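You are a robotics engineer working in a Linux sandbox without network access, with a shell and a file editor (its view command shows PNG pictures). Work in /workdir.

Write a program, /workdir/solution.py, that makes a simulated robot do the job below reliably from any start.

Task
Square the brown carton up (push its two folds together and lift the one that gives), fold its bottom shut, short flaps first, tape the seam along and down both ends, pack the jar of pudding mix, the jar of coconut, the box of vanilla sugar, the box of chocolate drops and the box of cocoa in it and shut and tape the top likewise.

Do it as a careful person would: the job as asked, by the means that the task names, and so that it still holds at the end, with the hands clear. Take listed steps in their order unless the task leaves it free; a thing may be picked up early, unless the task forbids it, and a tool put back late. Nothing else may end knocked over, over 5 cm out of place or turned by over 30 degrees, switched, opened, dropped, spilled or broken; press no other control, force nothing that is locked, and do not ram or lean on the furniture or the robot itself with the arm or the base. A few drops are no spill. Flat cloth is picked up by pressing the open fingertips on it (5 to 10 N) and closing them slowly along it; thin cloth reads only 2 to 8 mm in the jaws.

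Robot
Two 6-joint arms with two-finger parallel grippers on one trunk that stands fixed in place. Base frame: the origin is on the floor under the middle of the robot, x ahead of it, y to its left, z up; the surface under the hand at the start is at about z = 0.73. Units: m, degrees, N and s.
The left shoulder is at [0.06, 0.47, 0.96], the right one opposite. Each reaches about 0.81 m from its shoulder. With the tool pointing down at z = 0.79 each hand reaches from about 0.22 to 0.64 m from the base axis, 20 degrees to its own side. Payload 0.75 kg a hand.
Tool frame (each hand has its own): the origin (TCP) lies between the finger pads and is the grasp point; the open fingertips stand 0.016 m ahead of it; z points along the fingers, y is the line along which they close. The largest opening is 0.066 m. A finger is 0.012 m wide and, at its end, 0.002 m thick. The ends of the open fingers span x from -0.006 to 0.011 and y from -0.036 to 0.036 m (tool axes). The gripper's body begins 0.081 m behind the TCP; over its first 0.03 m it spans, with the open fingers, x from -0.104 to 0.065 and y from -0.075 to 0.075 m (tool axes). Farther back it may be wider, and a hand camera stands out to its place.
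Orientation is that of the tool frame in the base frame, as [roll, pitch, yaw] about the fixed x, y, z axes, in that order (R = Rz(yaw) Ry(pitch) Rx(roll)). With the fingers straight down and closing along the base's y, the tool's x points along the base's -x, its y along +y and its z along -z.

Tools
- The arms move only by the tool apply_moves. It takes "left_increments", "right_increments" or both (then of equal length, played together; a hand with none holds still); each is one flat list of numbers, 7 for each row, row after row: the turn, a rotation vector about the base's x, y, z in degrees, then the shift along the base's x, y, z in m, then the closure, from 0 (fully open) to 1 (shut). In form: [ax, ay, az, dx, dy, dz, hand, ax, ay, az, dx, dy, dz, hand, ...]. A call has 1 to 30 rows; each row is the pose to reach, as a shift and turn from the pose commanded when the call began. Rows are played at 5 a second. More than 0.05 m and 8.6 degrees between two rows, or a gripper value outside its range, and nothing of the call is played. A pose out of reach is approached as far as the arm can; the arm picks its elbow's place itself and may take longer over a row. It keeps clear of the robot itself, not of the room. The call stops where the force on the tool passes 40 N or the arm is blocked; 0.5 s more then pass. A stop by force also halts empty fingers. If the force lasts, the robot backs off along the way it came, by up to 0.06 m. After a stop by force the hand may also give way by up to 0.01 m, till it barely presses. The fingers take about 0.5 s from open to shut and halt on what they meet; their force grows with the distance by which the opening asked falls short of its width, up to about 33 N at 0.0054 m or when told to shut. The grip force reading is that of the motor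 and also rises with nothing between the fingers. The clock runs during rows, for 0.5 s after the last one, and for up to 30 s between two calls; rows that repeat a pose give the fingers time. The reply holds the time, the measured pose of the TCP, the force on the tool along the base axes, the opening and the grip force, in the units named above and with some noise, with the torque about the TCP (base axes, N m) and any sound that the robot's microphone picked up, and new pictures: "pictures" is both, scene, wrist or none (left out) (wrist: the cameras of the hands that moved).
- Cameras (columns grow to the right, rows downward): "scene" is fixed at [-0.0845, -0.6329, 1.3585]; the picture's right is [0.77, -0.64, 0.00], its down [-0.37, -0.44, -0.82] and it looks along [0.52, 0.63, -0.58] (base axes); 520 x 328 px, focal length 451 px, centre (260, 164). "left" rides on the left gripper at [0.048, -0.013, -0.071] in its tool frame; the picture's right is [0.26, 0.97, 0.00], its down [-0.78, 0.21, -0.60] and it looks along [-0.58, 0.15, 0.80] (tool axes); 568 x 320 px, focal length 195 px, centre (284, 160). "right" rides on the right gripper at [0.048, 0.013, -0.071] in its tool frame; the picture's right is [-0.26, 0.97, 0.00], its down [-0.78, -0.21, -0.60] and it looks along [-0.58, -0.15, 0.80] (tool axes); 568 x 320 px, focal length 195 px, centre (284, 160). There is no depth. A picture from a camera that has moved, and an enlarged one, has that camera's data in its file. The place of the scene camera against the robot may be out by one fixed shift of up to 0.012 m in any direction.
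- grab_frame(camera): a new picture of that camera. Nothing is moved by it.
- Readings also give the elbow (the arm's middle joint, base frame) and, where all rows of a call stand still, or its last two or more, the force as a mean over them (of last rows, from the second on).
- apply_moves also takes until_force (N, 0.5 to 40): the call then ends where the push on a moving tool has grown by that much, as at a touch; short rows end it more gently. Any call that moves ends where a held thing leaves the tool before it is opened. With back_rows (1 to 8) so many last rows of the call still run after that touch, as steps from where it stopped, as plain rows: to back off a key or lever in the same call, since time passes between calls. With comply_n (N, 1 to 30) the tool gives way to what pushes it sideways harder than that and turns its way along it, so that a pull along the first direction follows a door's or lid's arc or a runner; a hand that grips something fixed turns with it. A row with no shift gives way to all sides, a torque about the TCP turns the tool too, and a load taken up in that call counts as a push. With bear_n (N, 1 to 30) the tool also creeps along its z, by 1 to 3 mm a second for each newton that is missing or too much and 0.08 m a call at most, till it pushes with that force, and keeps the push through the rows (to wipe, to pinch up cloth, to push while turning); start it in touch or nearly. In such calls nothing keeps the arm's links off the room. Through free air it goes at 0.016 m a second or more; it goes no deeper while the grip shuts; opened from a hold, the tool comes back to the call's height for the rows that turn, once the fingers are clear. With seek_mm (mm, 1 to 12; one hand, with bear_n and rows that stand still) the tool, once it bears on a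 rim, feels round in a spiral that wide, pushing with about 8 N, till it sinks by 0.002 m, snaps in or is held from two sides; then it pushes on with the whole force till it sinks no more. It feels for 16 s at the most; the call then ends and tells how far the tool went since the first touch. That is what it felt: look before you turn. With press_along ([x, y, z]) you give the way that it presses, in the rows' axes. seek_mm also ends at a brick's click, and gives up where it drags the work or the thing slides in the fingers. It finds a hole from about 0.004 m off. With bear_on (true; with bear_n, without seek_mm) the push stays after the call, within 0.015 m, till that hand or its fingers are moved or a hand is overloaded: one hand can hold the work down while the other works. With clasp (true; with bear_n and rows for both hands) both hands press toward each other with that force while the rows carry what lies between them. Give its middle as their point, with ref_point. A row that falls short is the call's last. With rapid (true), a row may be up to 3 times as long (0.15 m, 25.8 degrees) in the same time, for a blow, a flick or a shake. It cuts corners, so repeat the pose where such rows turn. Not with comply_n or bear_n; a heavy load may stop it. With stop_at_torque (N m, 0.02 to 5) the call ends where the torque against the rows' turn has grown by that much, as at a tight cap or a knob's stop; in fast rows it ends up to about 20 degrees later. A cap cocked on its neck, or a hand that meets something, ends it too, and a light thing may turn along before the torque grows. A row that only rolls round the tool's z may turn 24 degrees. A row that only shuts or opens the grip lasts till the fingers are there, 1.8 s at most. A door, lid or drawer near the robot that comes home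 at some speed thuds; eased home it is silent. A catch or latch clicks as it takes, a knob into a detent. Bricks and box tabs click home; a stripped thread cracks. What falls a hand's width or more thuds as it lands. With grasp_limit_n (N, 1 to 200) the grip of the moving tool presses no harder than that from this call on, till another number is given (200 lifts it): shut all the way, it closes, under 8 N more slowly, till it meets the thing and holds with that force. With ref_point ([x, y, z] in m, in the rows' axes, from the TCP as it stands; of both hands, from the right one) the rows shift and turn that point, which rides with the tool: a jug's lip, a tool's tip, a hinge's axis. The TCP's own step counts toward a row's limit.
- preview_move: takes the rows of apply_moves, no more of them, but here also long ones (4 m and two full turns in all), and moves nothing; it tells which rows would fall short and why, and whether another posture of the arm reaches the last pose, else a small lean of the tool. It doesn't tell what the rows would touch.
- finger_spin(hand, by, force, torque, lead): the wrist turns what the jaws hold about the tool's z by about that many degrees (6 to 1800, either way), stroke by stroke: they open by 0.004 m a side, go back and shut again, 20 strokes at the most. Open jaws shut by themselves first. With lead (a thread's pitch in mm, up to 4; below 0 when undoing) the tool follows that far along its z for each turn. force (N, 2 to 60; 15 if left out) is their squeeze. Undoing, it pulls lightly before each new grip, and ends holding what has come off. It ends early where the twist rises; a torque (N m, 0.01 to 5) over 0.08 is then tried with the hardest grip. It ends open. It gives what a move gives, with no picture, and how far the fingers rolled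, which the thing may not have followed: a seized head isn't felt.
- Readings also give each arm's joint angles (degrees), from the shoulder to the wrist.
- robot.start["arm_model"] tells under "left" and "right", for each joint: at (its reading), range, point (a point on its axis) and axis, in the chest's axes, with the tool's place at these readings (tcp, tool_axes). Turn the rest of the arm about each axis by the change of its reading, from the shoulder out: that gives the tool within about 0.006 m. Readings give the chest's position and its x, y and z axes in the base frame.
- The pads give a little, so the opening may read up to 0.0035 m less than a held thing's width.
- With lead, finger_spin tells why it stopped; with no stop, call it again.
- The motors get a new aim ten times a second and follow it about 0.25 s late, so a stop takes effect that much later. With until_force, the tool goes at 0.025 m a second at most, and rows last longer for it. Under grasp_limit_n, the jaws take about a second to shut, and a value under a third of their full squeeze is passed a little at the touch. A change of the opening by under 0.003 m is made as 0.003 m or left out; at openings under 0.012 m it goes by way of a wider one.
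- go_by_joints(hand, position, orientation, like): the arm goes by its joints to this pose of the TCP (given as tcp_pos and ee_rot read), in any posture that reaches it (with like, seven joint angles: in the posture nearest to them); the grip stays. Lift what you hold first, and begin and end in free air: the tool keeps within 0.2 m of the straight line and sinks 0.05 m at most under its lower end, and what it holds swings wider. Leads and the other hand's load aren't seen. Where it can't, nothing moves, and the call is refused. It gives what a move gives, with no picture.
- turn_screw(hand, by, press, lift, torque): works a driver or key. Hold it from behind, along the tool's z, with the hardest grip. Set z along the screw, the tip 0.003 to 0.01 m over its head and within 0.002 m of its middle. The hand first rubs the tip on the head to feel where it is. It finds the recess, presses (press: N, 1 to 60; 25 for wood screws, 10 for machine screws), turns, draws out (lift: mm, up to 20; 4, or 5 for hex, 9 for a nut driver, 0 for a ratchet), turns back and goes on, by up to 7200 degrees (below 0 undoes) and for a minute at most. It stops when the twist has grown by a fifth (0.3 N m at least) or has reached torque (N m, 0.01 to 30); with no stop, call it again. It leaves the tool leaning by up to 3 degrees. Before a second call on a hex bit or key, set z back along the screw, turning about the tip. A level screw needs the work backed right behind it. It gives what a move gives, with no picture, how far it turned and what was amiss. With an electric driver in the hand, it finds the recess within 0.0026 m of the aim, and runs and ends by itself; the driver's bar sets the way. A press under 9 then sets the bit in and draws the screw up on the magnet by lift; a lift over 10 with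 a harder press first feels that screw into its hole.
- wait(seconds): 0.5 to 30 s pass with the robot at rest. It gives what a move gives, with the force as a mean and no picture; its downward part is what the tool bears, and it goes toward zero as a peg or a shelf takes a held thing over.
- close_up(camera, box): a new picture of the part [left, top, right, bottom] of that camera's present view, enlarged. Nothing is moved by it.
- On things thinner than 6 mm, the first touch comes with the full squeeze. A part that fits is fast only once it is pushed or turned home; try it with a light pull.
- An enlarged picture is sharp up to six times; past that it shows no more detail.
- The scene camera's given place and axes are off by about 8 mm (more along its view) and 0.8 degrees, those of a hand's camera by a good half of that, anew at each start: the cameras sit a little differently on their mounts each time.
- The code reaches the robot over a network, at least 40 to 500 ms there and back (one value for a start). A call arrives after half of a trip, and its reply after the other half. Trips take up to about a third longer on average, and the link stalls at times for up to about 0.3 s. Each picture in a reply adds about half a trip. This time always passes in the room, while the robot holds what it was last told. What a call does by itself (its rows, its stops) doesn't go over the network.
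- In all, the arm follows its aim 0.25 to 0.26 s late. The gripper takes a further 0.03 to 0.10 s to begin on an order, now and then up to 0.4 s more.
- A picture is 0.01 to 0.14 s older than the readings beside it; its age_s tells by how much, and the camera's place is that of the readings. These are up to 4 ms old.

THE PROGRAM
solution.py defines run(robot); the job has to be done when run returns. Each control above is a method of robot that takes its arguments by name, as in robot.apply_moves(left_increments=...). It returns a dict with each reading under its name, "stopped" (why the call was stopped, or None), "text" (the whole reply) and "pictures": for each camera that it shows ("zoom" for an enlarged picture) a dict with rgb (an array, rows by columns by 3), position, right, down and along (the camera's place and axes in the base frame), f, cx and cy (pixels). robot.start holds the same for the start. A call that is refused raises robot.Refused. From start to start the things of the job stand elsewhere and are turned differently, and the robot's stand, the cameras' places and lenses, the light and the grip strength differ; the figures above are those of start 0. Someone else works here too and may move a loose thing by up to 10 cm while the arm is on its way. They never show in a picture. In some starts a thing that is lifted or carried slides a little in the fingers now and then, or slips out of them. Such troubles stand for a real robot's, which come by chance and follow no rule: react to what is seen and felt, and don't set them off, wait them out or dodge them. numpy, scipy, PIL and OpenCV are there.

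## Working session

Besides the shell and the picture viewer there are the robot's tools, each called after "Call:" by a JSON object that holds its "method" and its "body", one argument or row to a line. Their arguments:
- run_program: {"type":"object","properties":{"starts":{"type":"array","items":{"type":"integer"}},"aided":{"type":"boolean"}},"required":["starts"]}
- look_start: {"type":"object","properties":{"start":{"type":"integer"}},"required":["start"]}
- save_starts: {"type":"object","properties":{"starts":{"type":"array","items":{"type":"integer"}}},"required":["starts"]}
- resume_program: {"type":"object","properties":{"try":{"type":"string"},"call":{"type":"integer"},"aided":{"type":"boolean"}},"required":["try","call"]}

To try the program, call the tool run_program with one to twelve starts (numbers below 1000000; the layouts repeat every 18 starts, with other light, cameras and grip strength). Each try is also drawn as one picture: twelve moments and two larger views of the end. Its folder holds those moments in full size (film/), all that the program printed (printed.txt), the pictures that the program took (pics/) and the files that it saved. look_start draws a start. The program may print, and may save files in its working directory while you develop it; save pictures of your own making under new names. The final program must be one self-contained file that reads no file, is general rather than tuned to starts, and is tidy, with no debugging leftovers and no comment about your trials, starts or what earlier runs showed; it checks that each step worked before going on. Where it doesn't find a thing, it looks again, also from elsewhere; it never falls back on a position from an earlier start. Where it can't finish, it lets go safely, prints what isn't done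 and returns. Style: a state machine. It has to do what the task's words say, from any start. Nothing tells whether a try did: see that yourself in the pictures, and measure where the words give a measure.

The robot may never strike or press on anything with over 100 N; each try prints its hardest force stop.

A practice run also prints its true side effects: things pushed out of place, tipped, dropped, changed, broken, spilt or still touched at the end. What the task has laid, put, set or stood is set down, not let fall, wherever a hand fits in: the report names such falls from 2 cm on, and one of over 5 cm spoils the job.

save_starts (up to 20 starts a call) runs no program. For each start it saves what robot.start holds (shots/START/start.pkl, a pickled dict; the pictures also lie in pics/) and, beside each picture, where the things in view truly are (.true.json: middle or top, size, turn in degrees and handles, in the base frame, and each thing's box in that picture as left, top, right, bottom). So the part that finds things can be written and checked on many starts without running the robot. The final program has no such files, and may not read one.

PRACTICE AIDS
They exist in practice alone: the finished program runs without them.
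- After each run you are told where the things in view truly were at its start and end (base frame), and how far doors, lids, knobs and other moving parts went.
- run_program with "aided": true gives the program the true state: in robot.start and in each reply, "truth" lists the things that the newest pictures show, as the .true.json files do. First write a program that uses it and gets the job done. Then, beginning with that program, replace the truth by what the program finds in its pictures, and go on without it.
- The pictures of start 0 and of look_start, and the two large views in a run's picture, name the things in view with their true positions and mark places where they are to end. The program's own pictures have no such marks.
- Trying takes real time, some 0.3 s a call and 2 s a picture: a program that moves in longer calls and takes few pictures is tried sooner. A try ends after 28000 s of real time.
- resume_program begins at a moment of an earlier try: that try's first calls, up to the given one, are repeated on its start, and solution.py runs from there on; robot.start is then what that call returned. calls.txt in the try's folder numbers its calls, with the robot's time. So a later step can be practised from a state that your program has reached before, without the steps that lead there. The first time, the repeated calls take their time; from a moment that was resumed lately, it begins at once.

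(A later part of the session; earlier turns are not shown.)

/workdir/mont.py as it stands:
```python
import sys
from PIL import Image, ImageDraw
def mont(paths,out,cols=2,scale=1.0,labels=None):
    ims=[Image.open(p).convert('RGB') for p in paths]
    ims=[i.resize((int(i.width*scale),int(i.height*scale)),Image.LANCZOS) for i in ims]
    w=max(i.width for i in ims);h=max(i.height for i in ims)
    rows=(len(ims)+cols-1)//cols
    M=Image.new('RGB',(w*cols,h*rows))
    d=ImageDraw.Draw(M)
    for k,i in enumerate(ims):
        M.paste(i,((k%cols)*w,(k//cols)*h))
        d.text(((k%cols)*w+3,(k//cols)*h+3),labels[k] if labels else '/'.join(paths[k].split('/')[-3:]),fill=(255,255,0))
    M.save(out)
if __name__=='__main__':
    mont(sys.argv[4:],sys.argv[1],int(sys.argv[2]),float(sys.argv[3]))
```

View /workdir/view/a.png

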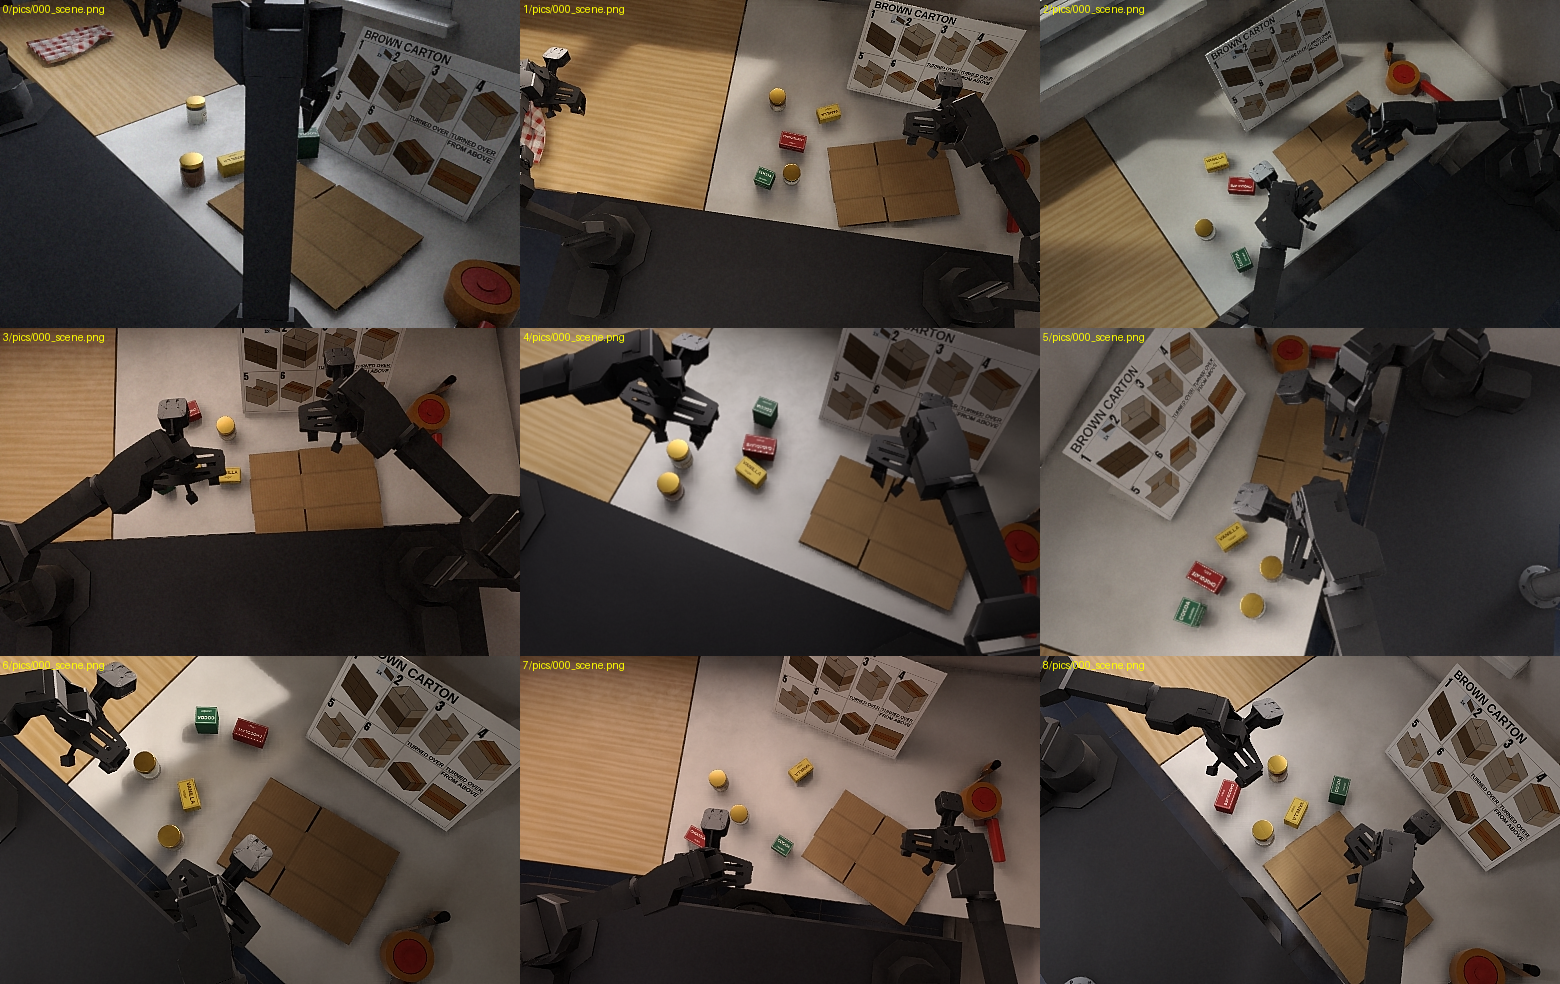

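View /workdir/view/b.png

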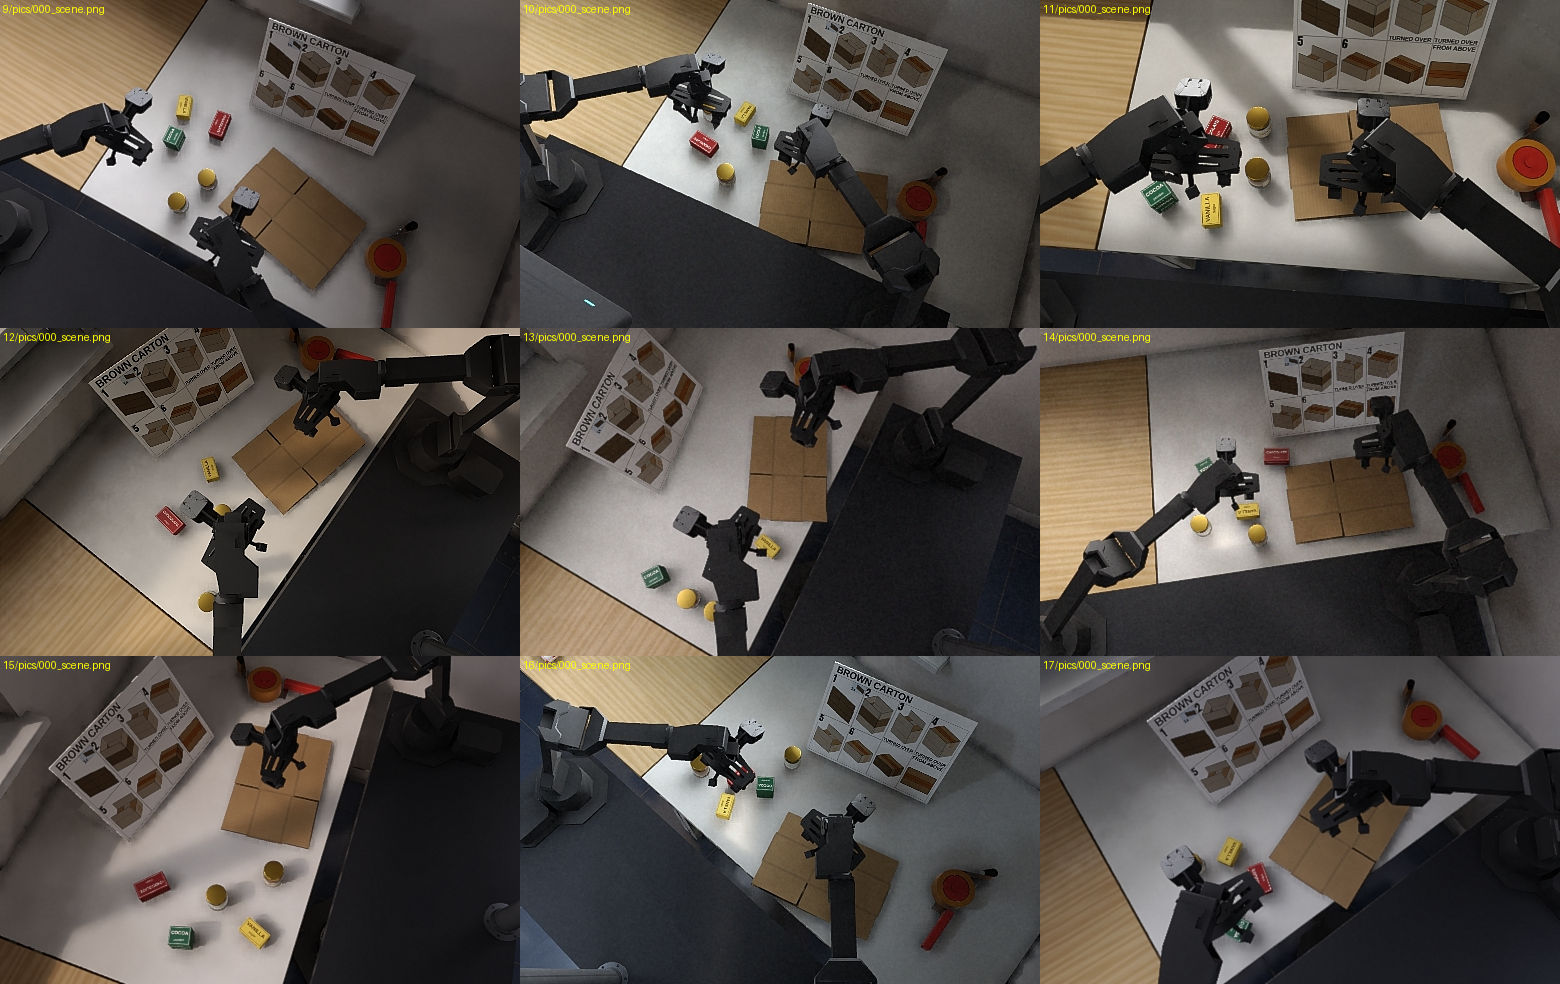

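```bash
cd /workdir; cat > solution.py <<'E'
import numpy as np, json
from PIL import Image
def run(robot):
    print([m for m in dir(robot) if not m.startswith('_')])
    print(json.dumps(robot.start.get('truth'),default=str))
    r=robot.close_up(camera='scene',box=[300,0,520,180])
    print(r['text'], r['pictures']['zoom']['rgb'].shape)
    for b in ([300,0,410,90],[400,20,520,120],[300,50,410,140],[380,80,500,180],[370,240,470,328],[210,110,400,290]):
        r=robot.close_up(camera='scene',box=b)
        print(r['text'], r['pictures']['zoom']['rgb'].shape)
E
```

```text
(no output)
```

Call:
{"method": "run_program", "body": {
  "starts": [6],
  "aided": true
}}

```text
start 6: the program ran to its end; ended at 2 s after 7 calls; force stops 0; side effects: none; picture: runs/002_start6/film.png
truly, at the start (base frame, m): brown carton middle [0.478, -0.082, 0.732], turned -80.0 degrees; jar of pudding mix middle [0.309, 0.116, 0.763], turned 13.0 degrees; brown carton inside top [0.434, -0.089, 0.808], turned -80.0 degrees; jar of coconut middle [0.399, 0.283, 0.763], turned 140.0 degrees; box of vanilla sugar middle [0.414, 0.16, 0.748], turned -124.0 degrees; box of chocolate drops middle [0.633, 0.156, 0.749], turned 112.0 degrees; box of cocoa middle [0.583, 0.255, 0.761], turned 130.0 degrees; brown carton left bottom flap middle [0.389, -0.062, 0.738], turned to 0.0 degrees (shut 90.0, open 0.0); brown carton front bottom flap middle [0.391, -0.097, 0.732], turned to 0.0 degrees (shut 90.0, open 0.0); brown carton left wall middle [0.472, -0.047, 0.738], turned to 2.0 degrees (shut 90.0, open 0.0); brown carton back bottom flap middle [0.416, -0.245, 0.741], turned to 0.0 degrees (shut 90.0, open 0.0); brown carton back wall middle [0.504, -0.229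, 0.741], turned to 178.0 degrees (shut 90.0, open 0.0); brown carton left top flap middle [0.556, -0.033, 0.738], turned to 0.0 degrees (shut 90.0, open 0.0); brown carton front top flap middle [0.566, -0.067, 0.732], turned to 0.0 degrees (shut 90.0, open 0.0)
truly, at the end (base frame, m): brown carton middle [0.478, -0.082, 0.732], turned -80.0 degrees; jar of pudding mix middle [0.309, 0.116, 0.763], turned 13.0 degrees; brown carton inside top [0.434, -0.089, 0.808], turned -80.0 degrees; jar of coconut middle [0.399, 0.283, 0.763], turned 140.0 degrees; box of vanilla sugar middle [0.414, 0.16, 0.748], turned -124.0 degrees; box of chocolate drops middle [0.633, 0.156, 0.749], turned 112.0 degrees; box of cocoa middle [0.583, 0.255, 0.761], turned 130.0 degrees; brown carton left bottom flap middle [0.389, -0.062, 0.738], turned to 0.0 degrees (shut 90.0, open 0.0); brown carton front bottom flap middle [0.391, -0.097, 0.732], turned to 0.0 degrees (shut 90.0, open 0.0); brown carton left wall middle [0.472, -0.047, 0.738], turned to 2.0 degrees (shut 90.0, open 0.0); brown carton back bottom flap middle [0.416, -0.245, 0.741], turned to 0.0 degrees (shut 90.0, open 0.0); brown carton back wall middle [0.504, -0.229, 0.741], turned to 178.0 degrees (shut 90.0, open 0.0); brown carton left top flap middle [0.556, -0.033, 0.738], turned to 0.0 degrees (shut 90.0, open 0.0); brown carton front top flap middle [0.566, -0.067, 0.732], turned to 0.0 degrees (shut 90.0, open 0.0)
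truly, parts that move: brown carton left bottom flap turns from 90 (shut) to 0 (open) degrees: 0 at the start, 0 to 0 on the way, 0 at the end; brown carton front bottom flap turns from 90 (shut) to 0 (open) degrees: 0 at the start, 0 to 0 on the way, 0 at the end; brown carton left wall turns from 90 (shut) to 0 (open) degrees: 2 at the start, 2 to 2 on the way, 2 at the end; brown carton back bottom flap turns from 90 (shut) to 0 (open) degrees: 0 at the start, 0 to 0 on the way, 0 at the end; brown carton back wall turns from 90 (shut) to 0 (open) degrees: 178 at the start, 178 to 178 on the way, 178 at the end; brown carton left top flap turns from 90 (shut) to 0 (open) degrees: 0 at the start, 0 to 0 on the way, 0 at the end; brown carton front top flap turns from 90 (shut) to 0 (open) degrees: 0 at the start, 0 to 0 on the way, 0 at the end
, 0.283, 0.763], "size": [0.054, 0.054, 0.066], "yaw": 140.0, "tilt": 0, "foot_top_z": [0.73, 0.796]}, {"name": "box of vanilla sugar", "centre": [0.414, 0.16, 0.748], "size": [0.07, 0.04, 0.036], "yaw": -124.0, "tilt": 0, "foot_top_z": [0.73, 0.766]}, {"name": "box of chocolate drops", "centre": [0.633, 0.156, 0.749], "size": [0.08, 0.045, 0.038], "yaw": 112.0, "tilt": 0, "foot_top_z": [0.73, 0.768]}, {"name": "box of cocoa", "centre": [0.583, 0.255, 0.761], "size": [0.052, 0.045, 0.062], "yaw": 130.0, "tilt": 0, "foot_top_z": [0.73, 0.792]}, {"name": "brown carton left bottom flap", "centre": [0.389, -0.062, 0.738], "handles": [[0.363, -0.09, 0.739]], "moves": "turns", "axis": [0.17, -0.98, 0.03], "pivot": [0.426, -0.055, 0.738], "now": 0.0, "shut_open": [90.0, 0.0]}, {"name": "brown carton front bottom flap", "centre": [0.391, -0.097, 0.732], "handles": [[0.355, -0.067, 0.732]], "moves": "turns", "axis": [-0.17, 0.99, 0.0],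 "pivot": [0.428, -0.09, 0.732], "now": 0.0, "shut_open": [90.0, 0.0]}, {"name": "brown carton left wall", "centre": [0.472, -0.047, 0.738], "moves": "turns", "axis": [-0.99, -0.17, 0.0], "pivot": [0.485, -0.121, 0.739], "now": 2.0, "shut_open": [90.0, 0.0]}, {"name": "brown carton back bottom flap", "centre": [0.416, -0.245, 0.741], "handles": [[0.393, -0.285, 0.741]], "moves": "turns", "axis": [0.17, -0.99, 0.0], "pivot": [0.454, -0.238, 0.741], "now": 0.0, "shut_open": [90.0, 0.0]}, {"name": "brown carton back wall", "centre": [0.504, -0.229, 0.741], "moves": "turns", "axis": [-0.99, -0.17, 0.0], "pivot": [0.522, -0.338, 0.739], "now": 178.0, "shut_open": [90.0, 0.0]}, {"name": "brown carton left top flap", "centre": [0.556, -0.033, 0.738], "handles": [[0.585, -0.028, 0.738]], "moves": "turns", "axis": [-0.17, 0.98, -0.03], "pivot": [0.518, -0.039, 0.738], "now": 0.0, "shut_open": [90.0, 0.0]}, {"name": "brown carton front top flap", "centre": [0.566, -0.067, 0.732], "handles": [[0.595, -0.062, 0.732]], "moves": "turns", "axis": [0.17, -0.99, 0.0], "pivot": [0.528, -0.073, 0.732], "now": 0.0, "shut_open": [90.0, 0.0]}]
1.82 times; it has an f, cx and cy of its own (328, 520, 3)
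3.64 times; it has an f, cx and cy of its own (328, 520, 3)
3.28 times; it has an f, cx and cy of its own (328, 520, 3)
3.64 times; it has an f, cx and cy of its own (328, 520, 3)
3.28 times; it has an f, cx and cy of its own (328, 520, 3)
3.73 times; it has an f, cx and cy of its own (328, 520, 3)
1.82 times; it has an f, cx and cy of its own (328, 520, 3)
```

```bash
cd /workdir; ls -R runs | head -60; head -c 600 runs/002_start6/printed.txt; cat runs/002_start6/calls.txt; python3 mont.py view/a.png 3 1 runs/002_start6/pics/*zoom*.png
```

```text
runs:
002_start6

runs/002_start6:
calls.txt
film
film.png
pics
printed.txt
solution.py

runs/002_start6/film:
00_0s.png
01_0s.png
02_0s.png
03_0s.png
04_0s.png
05_0s.png
06_2s.png
07_2s.png
08_2s.png
09_2s.png
10_2s.png
11_2s.png

runs/002_start6/pics:
000_left.json
000_left.png
000_right.json
000_right.png
000_scene.json
000_scene.png
001_zoom.json
001_zoom.png
002_zoom.json
002_zoom.png
003_zoom.json
003_zoom.png
004_zoom.json
004_zoom.png
005_zoom.json
005_zoom.png
006_zoom.json
006_zoom.png
007_zoom.json
007_zoom.png
['Refused', 'start']
[{"name": "brown carton", "centre": [0.478, -0.082, 0.732], "size": [0.22, 0.101, 0.004], "yaw": -80.0, "tilt": 0, "foot_top_z": [0.73, 0.733]}, {"name": "jar of pudding mix", "centre": [0.309, 0.116, 0.763], "size": [0.054, 0.054, 0.066], "yaw": 13.0, "tilt": 0, "foot_top_z": [0.73, 0.796]}, {"name": "brown carton inside", "top": [0.434, -0.089, 0.808], "size": [0.208, 0.138], "yaw": -80.0}, {"name": "jar of coconut", "centre": [0.399, 0.283, 0.763], "size": [0.054, 0.054, 0.066], "yaw": 140.0, "tilt": 0, "foot_top_z": [0.73, 0.796]}, {"name": "box of vanilla sugar", "cen1 0.1 s close_up
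2 0.4 s close_up
3 0.6 s close_up
4 0.9 s close_up
5 1.1 s close_up
6 1.4 s close_up
7 1.6 s close_up
```

View /workdir/view/a.png

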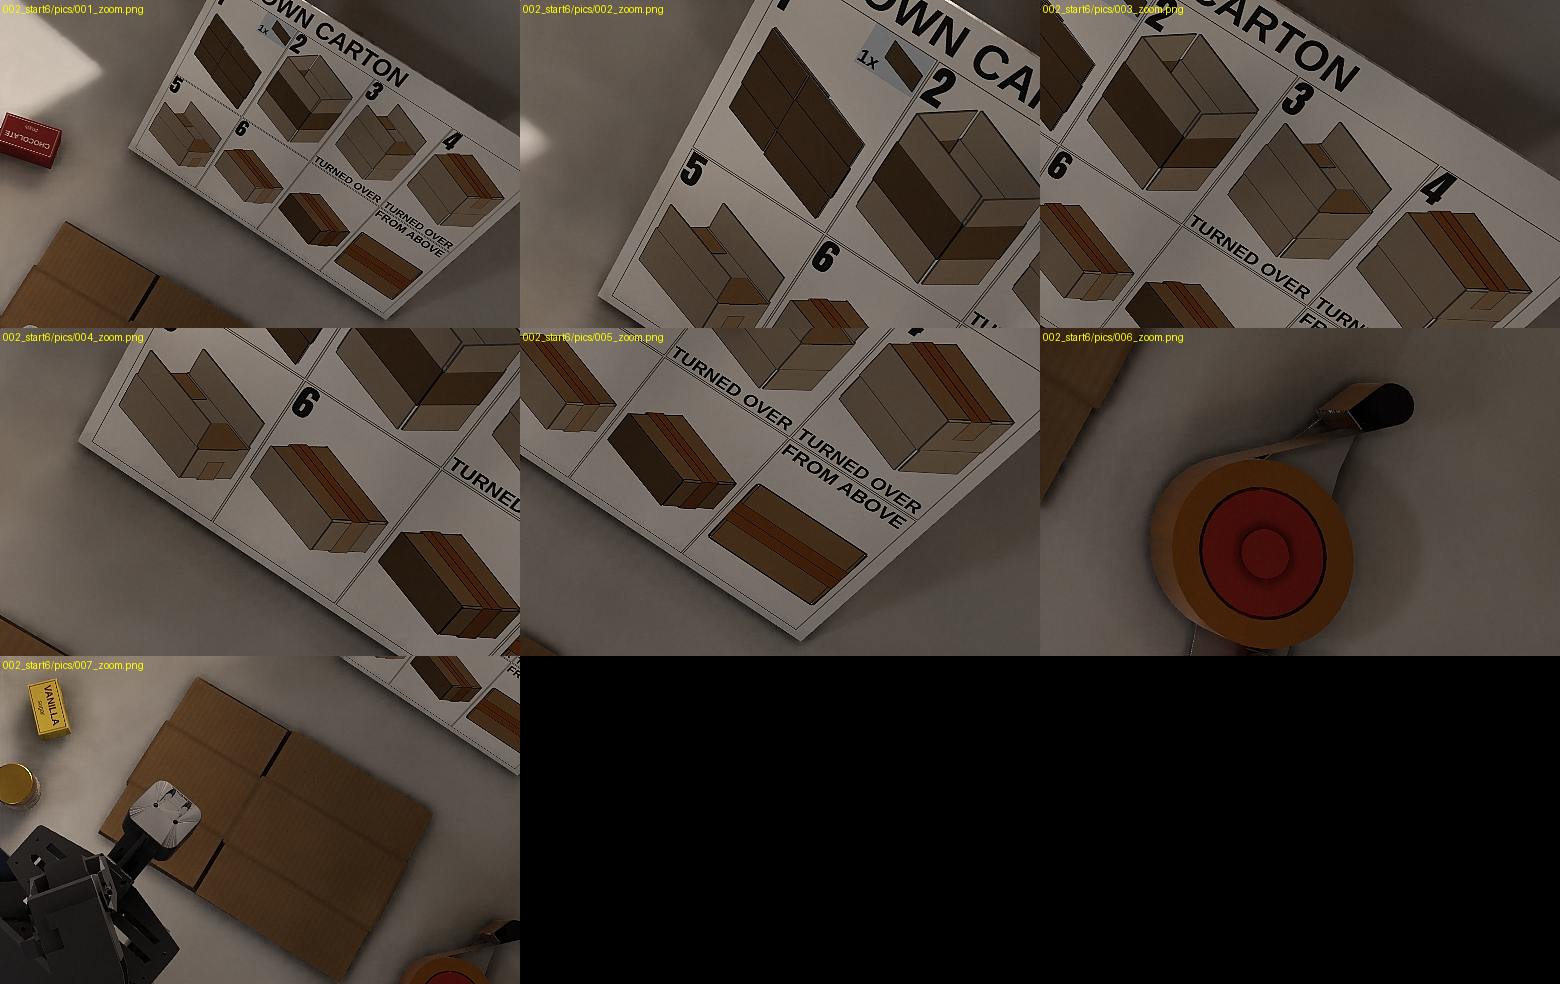

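View /workdir/runs/002_start6/film.png

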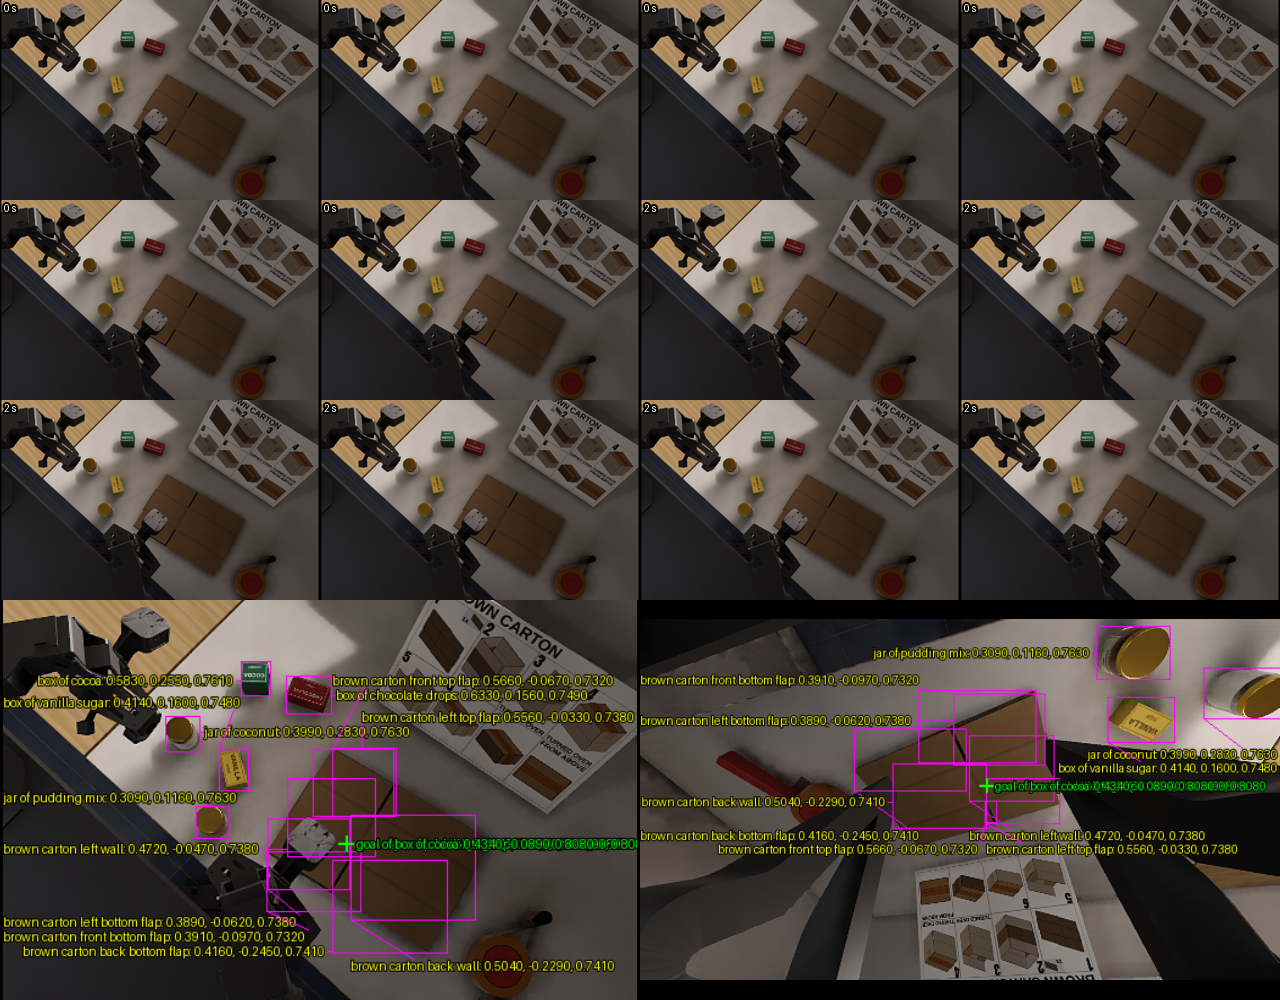

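```bash
cd /workdir; python3 - <<'E'
import json,pickle,numpy as np
for s in range(18):
    seen={}
    for c in ('scene','left','right'):
        for x in json.load(open(f'/workdir/shots/{s}/pics/000_{c}.true.json'))['things']:
            seen[x['name']]=x
    d=pickle.load(open(f'shots/{s}/start.pkl','rb'))
    print(s,[ (k,v) for k,v in seen.items() if 'carton' not in k and 'jar' not in k and 'box' not in k], d['left_tcp_pos'],d['left_ee_rot'],d['right_tcp_pos'],d['right_ee_rot'],d['chest position'],np.round(d['pictures']['scene']['position'],2),d['pictures']['scene']['f'],d['pictures']['left']['f'])
E
```

```text
0 [] [0.2787, 0.0808, 1.0792] [179.4, -0.3, -180.0] [0.3817, -0.1701, 0.9806] [-179.6, -0.5, 180.0] [-0.0001, 0.0, 0.9601] [-0.08 -0.63  1.36] 450.6 194.8
1 [] [0.3835, 0.6295, 0.9368] [-179.2, -1.9, -180.0] [0.3704, -0.289, 1.0643] [-179.7, -0.6, -179.9] [-0.0, 0.0002, 0.9599] [ 0.03 -0.01  1.91] 384.9 194.8
2 [] [0.3038, 0.1819, 1.0836] [179.6, -0.4, 179.9] [0.3364, -0.1096, 0.997] [-179.5, -0.4, -179.9] [0.0, -0.0, 0.9599] [0.09 0.33 2.07] 450.6 194.8
3 [] [0.2821, 0.0671, 1.0655] [179.4, -0.3, -180.0] [0.3549, -0.2215, 1.0644] [-179.6, -0.6, 180.0] [-0.0002, -0.0, 0.9598] [ 0.14 -0.07  1.74] 345.4 194.8
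4 [] [0.2808, 0.0729, 1.0849] [179.4, -0.5, -179.9] [0.3535, -0.3045, 1.0271] [-179.8, -0.6, -179.9] [-0.0001, -0.0001, 0.9601] [-0.01 -0.22  1.74] 441.2 194.8
5 [] [0.2721, 0.1011, 1.0623] [179.3, -0.4, 180.0] [0.2724, -0.0996, 1.067] [-179.4, -0.3, -179.9] [-0.0, -0.0, 0.9601] [0.25 0.25 1.68] 386.8 194.8
6 [] [0.3424, 0.2397, 1.059] [179.7, -0.5, 179.9] [0.2757, -0.0906, 1.0533] [-179.4, -0.3, 180.0] [-0.0002, -0.0, 0.9599] [ 0.31 -0.14  1.8 ] 442.9 194.8
7 [('red tape gun', {'name': 'red tape gun', 'centre': [0.558, -0.69, 0.759], 'size': [0.307, 0.125, 0.058], 'yaw': 13.0, 'tilt': 0, 'foot_top_z': [0.73, 0.788], 'handles': [[0.471, -0.728, 0.759]], 'box': [89, 140, 220, 223]})] [0.2876, 0.0395, 1.0523] [179.4, -0.3, -180.0] [0.3915, -0.4129, 0.9874] [-179.8, -0.4, -179.9] [-0.0, -0.0001, 0.96] [ 0.29 -0.08  1.85] 362.0 194.8
8 [('red tape gun', {'name': 'red tape gun', 'centre': [0.436, -0.532, 0.759], 'size': [0.307, 0.125, 0.058], 'yaw': -9.0, 'tilt': 0, 'foot_top_z': [0.73, 0.788], 'handles': [[0.341, -0.535, 0.759]], 'box': [38, 39, 178, 179]})] [0.3339, 0.1185, 1.0124] [179.4, -0.4, 179.9] [0.387, -0.2281, 0.9988] [-179.6, -0.5, -179.9] [-0.0, -0.0, 0.96] [ 0.17 -0.26  1.75] 414.1 194.8
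9 [] [0.3638, 0.2073, 1.0496] [179.6, -0.4, 179.9] [0.2697, -0.1068, 1.0648] [-179.4, -0.4, -180.0] [0.0001, 0.0001, 0.9599] [ 0.2  -0.22  2.06] 450.6 194.8
10 [('red tape gun', {'name': 'red tape gun', 'centre': [0.426, -0.463, 0.759], 'size': [0.307, 0.125, 0.058], 'yaw': 10.0, 'tilt': 0, 'foot_top_z': [0.73, 0.788], 'handles': [[0.336, -0.495, 0.759]], 'box': [22, 86, 179, 198]})] [0.3242, 0.1417, 1.0238] [179.4, -0.4, -180.0] [0.327, -0.1356, 0.9937] [-179.4, -0.4, -179.9] [-0.0, -0.0002, 0.96] [-0.1  -0.24  2.01] 450.6 194.8
11 [] [0.3302, 0.1278, 1.011] [179.5, -0.5, 179.9] [0.3305, -0.1274, 0.9836] [-179.4, -0.3, 180.0] [-0.0001, -0.0001, 0.9598] [ 0.12 -0.05  1.71] 450.6 194.8
12 [('red tape gun', {'name': 'red tape gun', 'centre': [0.494, -0.615, 0.759], 'size': [0.307, 0.125, 0.058], 'yaw': 17.0, 'tilt': 0, 'foot_top_z': [0.73, 0.788], 'handles': [[0.41, -0.66, 0.759]], 'box': [51, 110, 184, 209]})] [0.3456, 0.078, 1.0334] [179.3, -0.4, 180.0] [0.3661, -0.274, 0.9809] [-179.7, -0.5, -179.9] [-0.0001, -0.0, 0.96] [0.28 0.09 1.75] 327.1 194.8
13 [] [0.3495, 0.0577, 1.0237] [179.4, -0.4, 179.9] [0.3291, -0.2587, 1.0717] [-179.7, -0.3, -179.9] [0.0002, -0.0, 0.96] [0.21 0.11 1.73] 322.5 194.8
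14 [('red tape gun', {'name': 'red tape gun', 'centre': [0.404, -0.681, 0.759], 'size': [0.307, 0.125, 0.058], 'yaw': 10.0, 'tilt': 0, 'foot_top_z': [0.73, 0.788], 'handles': [[0.315, -0.714, 0.759]], 'box': [45, 52, 189, 167]})] [0.3535, -0.0059, 0.9518] [179.2, -0.5, 179.9] [0.3539, -0.3856, 1.0507] [-179.8, -0.4, -180.0] [0.0, 0.0, 0.96] [-0.05 -0.13  2.07] 450.6 194.8
15 [] [0.3285, 0.7171, 1.0645] [-178.6, -1.6, -179.9] [0.3926, -0.1439, 0.9556] [-179.5, -0.4, -179.9] [0.0002, 0.0001, 0.9601] [0.25 0.41 1.89] 450.6 194.8
16 [] [0.3414, 0.0946, 1.0319] [179.3, -0.5, 180.0] [0.3614, -0.2114, 1.045] [-179.6, -0.4, -179.7] [-0.0, -0.0001, 0.9601] [ 0.09 -0.3   2.03] 450.6 194.8
17 [] [0.3093, 0.1739, 1.0591] [179.4, -0.4, 180.0] [0.3382, -0.1062, 1.0351] [-179.4, -0.4, -179.9] [-0.0001, 0.0, 0.9599] [0.21 0.1  1.73] 365.6 194.8
```

```bash
cd /workdir; cat > base.py <<'E'
import numpy as np, json, pickle
from scipy.spatial.transform import Rotation as Rot
np.set_printoptions(precision=4,suppress=True,linewidth=200)
def rotv(v): return Rot.from_rotvec(np.radians(np.asarray(v,float))).as_matrix()
def rvec(R): return np.degrees(Rot.from_matrix(R).as_rotvec())
def rpy(a): return Rot.from_euler('xyz',a,degrees=True).as_matrix()
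def Rz(a): return rotv([0,0,a])
def Ry(a): return rotv([0,a,0])
def Rx(a): return rotv([a,0,0])
DOWN=np.diag([-1.,1,-1])
def unit(v): v=np.asarray(v,float); return v/np.linalg.norm(v)
def frame(z,y):
    z=unit(z); y=np.asarray(y,float); y=unit(y-z*(y@z)); return np.column_stack([np.cross(y,z),y,z])
class Bot:
    def __init__(s,robot):
        s.r=robot; s.last=robot.start; s.cmd={}; s.grip={'left':0.,'right':0.}; s.log=[]
        for h in ('left','right'): s.cmd[h]=s.pose(h)
    def pose(s,h): return np.array(s.last[h+'_tcp_pos'],float),rpy(s.last[h+'_ee_rot'])
    def take(s,r):
        s.last={**s.last,**r}; return r
    def path(s,h,wps,step=0.03,turn=6):
        p,R=s.cmd[h]; g=s.grip[h]; out=[]
        for w in wps:
            q=np.array(w[0],float) if w[0] is not None else p; Q=w[1] if w[1] is not None else R; g2=w[2] if len(w)>2 else g
            rv=rvec(Q@R.T); n=max(1,int(np.ceil(max(np.linalg.norm(q-p)/step,np.linalg.norm(rv)/turn))))
            for i in range(1,n+1): out.append((p+(q-p)*i/n,rotv(rv*i/n)@R,g2))
            p,R,g=q,Q,g2
        return out
    def play(s,rows,**kw):
        n=max(len(v) for v in rows.values())
        rows={h:v+[v[-1]]*(n-len(v)) for h,v in rows.items()}
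        pics=kw.pop('pictures','none')
        for a in range(0,n,30):
            args={}
            for h,v in rows.items():
                p0,R0=s.cmd[h]
                args[h+'_increments']=[float(x) for p,R,g in v[a:a+30] for x in (*rvec(R@R0.T),*(p-p0),g)]
            r=s.take(s.r.apply_moves(**args,pictures=pics if a+30>=n else 'none',**kw))
            for h,v in rows.items():
                p,R,g=v[a:a+30][-1]; s.cmd[h]=(p,R); s.grip[h]=g
            if r['stopped']:
                print('STOP',r['stopped'])
                for h in rows: s.cmd[h]=s.pose(h)
                break
        return r
    def move(s,h,wps,step=0.03,turn=6,**kw): return s.play({h:s.path(h,wps,step,turn)},**kw)
    def show(s,h,tag=''):
        p,R=s.pose(h); c,C=s.cmd[h]
        print(tag,h,'t',s.last['clock'],'p',p,'err',p-c,np.round(rvec(R@C.T),1),'F',s.last[h+'_wrist_force'],'op',s.last[h+'_opening'],'q',s.last[h+'_joint angles'])
E
cat > solution.py <<'E'
import sys; sys.path.insert(0,'/workdir')
from base import *
def run(robot):
    b=Bot(robot)
    c=np.array([0.436,-0.532,0.759])
    r=b.move('right',[([0.40,-0.532,0.93],DOWN)],pictures='both'); b.show('right'); print(r['text']); print(list(r.keys())); print([t for t in r['truth'] if 'tape' in t['name']])
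    for p,R in [([0.52,-0.50,0.86],Ry(10)@DOWN),([0.60,-0.50,0.84],Ry(20)@DOWN),([0.53,-0.50,0.84],Rz(90)@DOWN),([0.53,-0.50,0.84],Rz(170)@Ry(-10)@DOWN)]:
        r=b.move('right',[(p,R)],pictures='wrist'); b.show('right'); print(r['text'][:300])
        robot.close_up(camera='right',box=[142,20,426,180])
    r=b.move('right',[([0.3,-0.2,1.0],Rz(45)@DOWN)],pictures='both')
    robot.close_up(camera='scene',box=[400,240,520,328])
E
```

```text
(no output)
```

Call:
{"method": "run_program", "body": {
  "starts": [8],
  "aided": true
}}

```text
start 8: the program ran to its end; ended at 19 s after 11 calls; force stops 0; side effects: none; picture: runs/003_start8/film.png
truly, at the start (base frame, m): brown carton middle [0.388, -0.12, 0.732], turned -94.0 degrees; jar of pudding mix middle [0.469, 0.168, 0.763], turned -107.0 degrees; brown carton inside top [0.343, -0.117, 0.808], turned -94.0 degrees; jar of coconut middle [0.322, 0.05, 0.763], turned 66.0 degrees; box of vanilla sugar middle [0.427, 0.044, 0.748], turned -156.0 degrees; box of chocolate drops middle [0.319, 0.199, 0.749], turned -146.0 degrees; box of cocoa middle [0.552, 0.012, 0.761], turned 34.0 degrees; brown carton back wall middle [0.377, -0.27, 0.741], turned to 178.0 degrees (shut 90.0, open 0.0); brown carton back top flap middle [0.466, -0.276, 0.741], turned to 0.0 degrees (shut 90.0, open 0.0); brown carton back bottom flap middle [0.289, -0.263, 0.741], turned to 0.0 degrees (shut 90.0, open 0.0); brown carton left wall middle [0.39, -0.085, 0.738], turned to 2.0 degrees (shut 90.0, open 0.0); brown carton front top flap middle [0.477, -0.127, 0.732], turned to 0.0 degrees (shut 90.0, open 0.0); brown carton front bottom flap middle [0.299, -0.114, 0.732], turned to 0.0 degrees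 (shut 90.0, open 0.0); brown carton left top flap middle [0.475, -0.091, 0.738], turned to 0.0 degrees (shut 90.0, open 0.0); brown carton left bottom flap middle [0.306, -0.079, 0.738], turned to 0.0 degrees (shut 90.0, open 0.0); red tape gun middle [0.436, -0.532, 0.759], turned -9.0 degrees
truly, at the end (base frame, m): brown carton middle [0.388, -0.12, 0.732], turned -94.0 degrees; jar of pudding mix middle [0.469, 0.168, 0.763], turned -107.0 degrees; brown carton inside top [0.343, -0.117, 0.808], turned -94.0 degrees; jar of coconut middle [0.322, 0.05, 0.763], turned 66.0 degrees; box of vanilla sugar middle [0.427, 0.044, 0.748], turned -156.0 degrees; box of chocolate drops middle [0.319, 0.199, 0.749], turned -146.0 degrees; box of cocoa middle [0.552, 0.012, 0.761], turned 34.0 degrees; brown carton back bottom flap middle [0.289, -0.263, 0.741], turned to 0.0 degrees (shut 90.0, open 0.0); brown carton back wall middle [0.377, -0.27, 0.741], turned to 178.0 degrees (shut 90.0, open 0.0); brown carton front bottom flap middle [0.299, -0.114, 0.732], turned to 0.0 degrees (shut 90.0, open 0.0); brown carton left bottom flap middle [0.306, -0.079, 0.738], turned to 0.0 degrees (shut 90.0, open 0.0); brown carton left wall middle [0.39, -0.085, 0.738], turned to 2.0 degrees (shut 90.0, open 0.0); brown carton back top flap middle [0.466, -0.276, 0.741], turned to 0.0 degrees (shut 90.0, open 0.0); brown carton front top flap middle [0.477, -0.127, 0.732], turned to 0.0 degrees (shut 90.0, open 0.0); brown carton left top flap middle [0.475, -0.091, 0.738], turned to 0.0 degrees (shut 90.0, open 0.0); red tape gun middle [0.436, -0.532, 0.759], turned -9.0 degrees
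truly, parts that move: brown carton back wall turns from 90 (shut) to 0 (open) degrees: 178 at the start, 178 to 178 on the way, 178 at the end; brown carton back top flap turns from 90 (shut) to 0 (open) degrees: 0 at the start, 0 to 0 on the way, 0 at the end; brown carton back bottom flap turns from 90 (shut) to 0 (open) degrees: 0 at the start, 0 to 0 on the way, 0 at the end; brown carton left wall turns from 90 (shut) to 0 (open) degrees: 2 at the start, 2 to 2 on the way, 2 at the end; brown carton front top flap turns from 90 (shut) to 0 (open) degrees: 0 at the start, 0 to 0 on the way, 0 at the end; brown carton front bottom flap turns from 90 (shut) to 0 (open) degrees: 0 at the start, 0 to 0 on the way, 0 at the end; brown carton left top flap turns from 90 (shut) to 0 (open) degrees: 0 at the start, 0 to 0 on the way, 0 at the end; brown carton left bottom flap turns from 90 (shut) to 0 (open) degrees: 0 at the start, 0 to 0 on the way, 0 at the end
[[1.0, 0.0, 0.0], [0.0, 1.0, 0.0], [0.0, 0.0, 1.0]]
['stopped', 'text', 'clock', 'left_tcp_pos', 'left_ee_rot', 'left_wrist_force', 'left_torque', 'left_opening', 'left_grasp_force', 'left_joint angles', 'left_elbow', 'right_tcp_pos', 'right_ee_rot', 'right_wrist_force', 'right_torque', 'right_opening', 'right_grasp_force', 'right_joint angles', 'right_elbow', "right joints allow a turn about the tool's z of", 'chest position', 'chest axes', 'truth', 'pictures']
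[{'name': 'red tape gun', 'centre': [0.436, -0.532, 0.759], 'size': [0.307, 0.125, 0.058], 'yaw': -9.0, 'tilt': 0, 'foot_top_z': [0.73, 0.788], 'handles': [[0.341, -0.535, 0.759]]}]
 right t 4.5 p [ 0.5138 -0.4993  0.8617] err [-0.0062  0.0007  0.0017] [ 0.9 -0.3 -0.3] F [-15.6, 0.8, -0.6] op 0.066 q [-3.8, 33.2, 0.0, 80.4, 0.2, 76.2, -3.8]
clock: 4.5
left_tcp_pos: [0.3343, 0.1184, 1.0122]
left_ee_rot: [179.4, -0.3, 179.9]
left_wrist_force: [1.3, -1.2, 1.7]
left_torque: [0.13, 0.2, -0.01]
left_opening: 0.066
left_grasp_force: 0.0
left_joint angles: [52.1, 17.8, 0.0, 75.1, -0.1, 87.7, 52.0]
left_elbow: [0.1509, 0.3531, 1.227]
right_tcp_
 right t 6.1 p [ 0.5925 -0.5003  0.8398] err [-0.0075 -0.0003 -0.0002] [ 0.9 -0.4 -0.4] F [-17.5, 1.0, 1.0] op 0.066 q [-3.2, 68.5, 0.0, 18.9, -0.1, 112.3, -3.0]
clock: 6.1
left_tcp_pos: [0.3343, 0.1184, 1.0122]
left_ee_rot: [179.4, -0.3, 179.9]
left_wrist_force: [1.6, -1.5, 1.6]
left_torque: [0.11, 0.17, 0.01]
left_opening: 0.066
left_grasp_force: 0.0
left_joint angles: [52.1, 17.8, 0.0, 75.1, -0.1, 87.7, 52.0]
left_elbow: [0.1509, 0.3531, 1.227]
right_tcp_
 right t 10.2 p [ 0.5213 -0.4989  0.8295] err [-0.0087  0.0011 -0.0105] [1.3 3.4 0. ] F [16.4, -0.7, -2.8] op 0.066 q [-4.0, 33.3, 0.0, 86.6, 1.2, 63.6, -94.6]
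clock: 10.2
left_tcp_pos: [0.3342, 0.1184, 1.0121]
left_ee_rot: [179.4, -0.2, 179.9]
left_wrist_force: [0.5, -1.5, 1.0]
left_torque: [0.1, 0.11, -0.02]
left_opening: 0.066
left_grasp_force: 0.1
left_joint angles: [52.1, 17.8, 0.0, 75.1, -0.1, 87.7, 52.0]
left_elbow: [0.1509, 0.3531, 1.227]
right_tcp
 right t 13.8 p [ 0.5234 -0.5003  0.8425] err [-0.0066 -0.0003  0.0025] [-0.4  2.5 -0.4] F [-17.0, 0.2, -0.1] op 0.066 q [-4.0, 38.3, 0.0, 75.5, 0.6, 78.6, -173.7]
clock: 13.8
left_tcp_pos: [0.3338, 0.1181, 1.0121]
left_ee_rot: [179.5, -0.4, 179.9]
left_wrist_force: [-1.9, 1.0, -0.2]
left_torque: [-0.12, -0.24, 0.04]
left_opening: 0.066
left_grasp_force: 0.0
left_joint angles: [52.1, 17.8, 0.0, 75.1, 0.1, 87.7, 52.0]
left_elbow: [0.1509, 0.3531, 1.227]
right_t
```

```bash
cd /workdir; ls runs/003_start8/pics/*.png; head -32 runs/003_start8/printed.txt | cut -c1-250;  python3 mont.py view/a.png 3 0.92 $(ls runs/003_start8/pics/*.png | grep -v 000_)
```

```text
runs/003_start8/pics/000_left.png
runs/003_start8/pics/000_right.png
runs/003_start8/pics/000_scene.png
runs/003_start8/pics/001_right.png
runs/003_start8/pics/001_scene.png
runs/003_start8/pics/002_right.png
runs/003_start8/pics/003_zoom.png
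runs/003_start8/pics/004_right.png
runs/003_start8/pics/005_zoom.png
runs/003_start8/pics/006_right.png
runs/003_start8/pics/008_zoom.png
runs/003_start8/pics/009_right.png
runs/003_start8/pics/010_zoom.png
runs/003_start8/pics/011_right.png
runs/003_start8/pics/011_scene.png
runs/003_start8/pics/012_zoom.png
 right t 2.8 p [ 0.3997 -0.53    0.9371] err [-0.0003  0.002   0.0071] [ 0.7 -0.5  0.1] F [0.9, -0.5, 6.0] op 0.066 q [-10.4, 1.9, 0.0, 112.0, 0.8, 65.9, -10.9]
clock: 2.8
left_tcp_pos: [0.3343, 0.1184, 1.0123]
left_ee_rot: [179.4, -0.3, 179.9]
left_wrist_force: [1.9, -1.8, 1.2]
left_torque: [0.17, 0.21, -0.06]
left_opening: 0.066
left_grasp_force: 0.0
left_joint angles: [52.1, 17.8, 0.0, 75.1, -0.1, 87.7, 52.0]
left_elbow: [0.1509, 0.3531, 1.227]
right_tcp_pos: [0.3997, -0.53, 0.9371]
right_ee_rot: [179.3, 0.5, -179.9]
right_wrist_force: [0.9, -0.5, 6.0]
right_torque: [0.01, 0.42, 0.04]
right_opening: 0.066
right_grasp_force: 0.1
right_joint angles: [-10.4, 1.9, 0.0, 112.0, 0.8, 65.9, -10.9]
right_elbow: [0.1279, -0.483, 1.2579]
right joints allow a turn about the tool's z of: [180.0, -160.0]
chest position: [-0.0, -0.0, 0.96]
chest axes: [[1.0, 0.0, 0.0], [0.0, 1.0, 0.0], [0.0, 0.0, 1.0]]
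['stopped', 'text', 'clock', 'left_tcp_pos', 'left_ee_rot', 'left_wrist_force', 'left_torque', 'left_opening', 'left_grasp_force', 'left_joint angles', 'left_elbow', 'right_tcp_pos', 'right_ee_rot', 'right_wrist_force', 'right_torque', 'right_opening
[{'name': 'red tape gun', 'centre': [0.436, -0.532, 0.759], 'size': [0.307, 0.125, 0.058], 'yaw': -9.0, 'tilt': 0, 'foot_top_z': [0.73, 0.788], 'handles': [[0.341, -0.535, 0.759]]}]
 right t 4.5 p [ 0.5138 -0.4993  0.8617] err [-0.0062  0.0007  0.0017] [ 0.9 -0.3 -0.3] F [-15.6, 0.8, -0.6] op 0.066 q [-3.8, 33.2, 0.0, 80.4, 0.2, 76.2, -3.8]
clock: 4.5
left_tcp_pos: [0.3343, 0.1184, 1.0122]
left_ee_rot: [179.4, -0.3, 179.9]
left_wrist_force: [1.3, -1.2, 1.7]
left_torque: [0.13, 0.2, -0.01]
left_opening: 0.066
left_grasp_force: 0.0
left_joint angles: [52.1, 17.8, 0.0, 75.1, -0.1, 87.7, 52.0]
```

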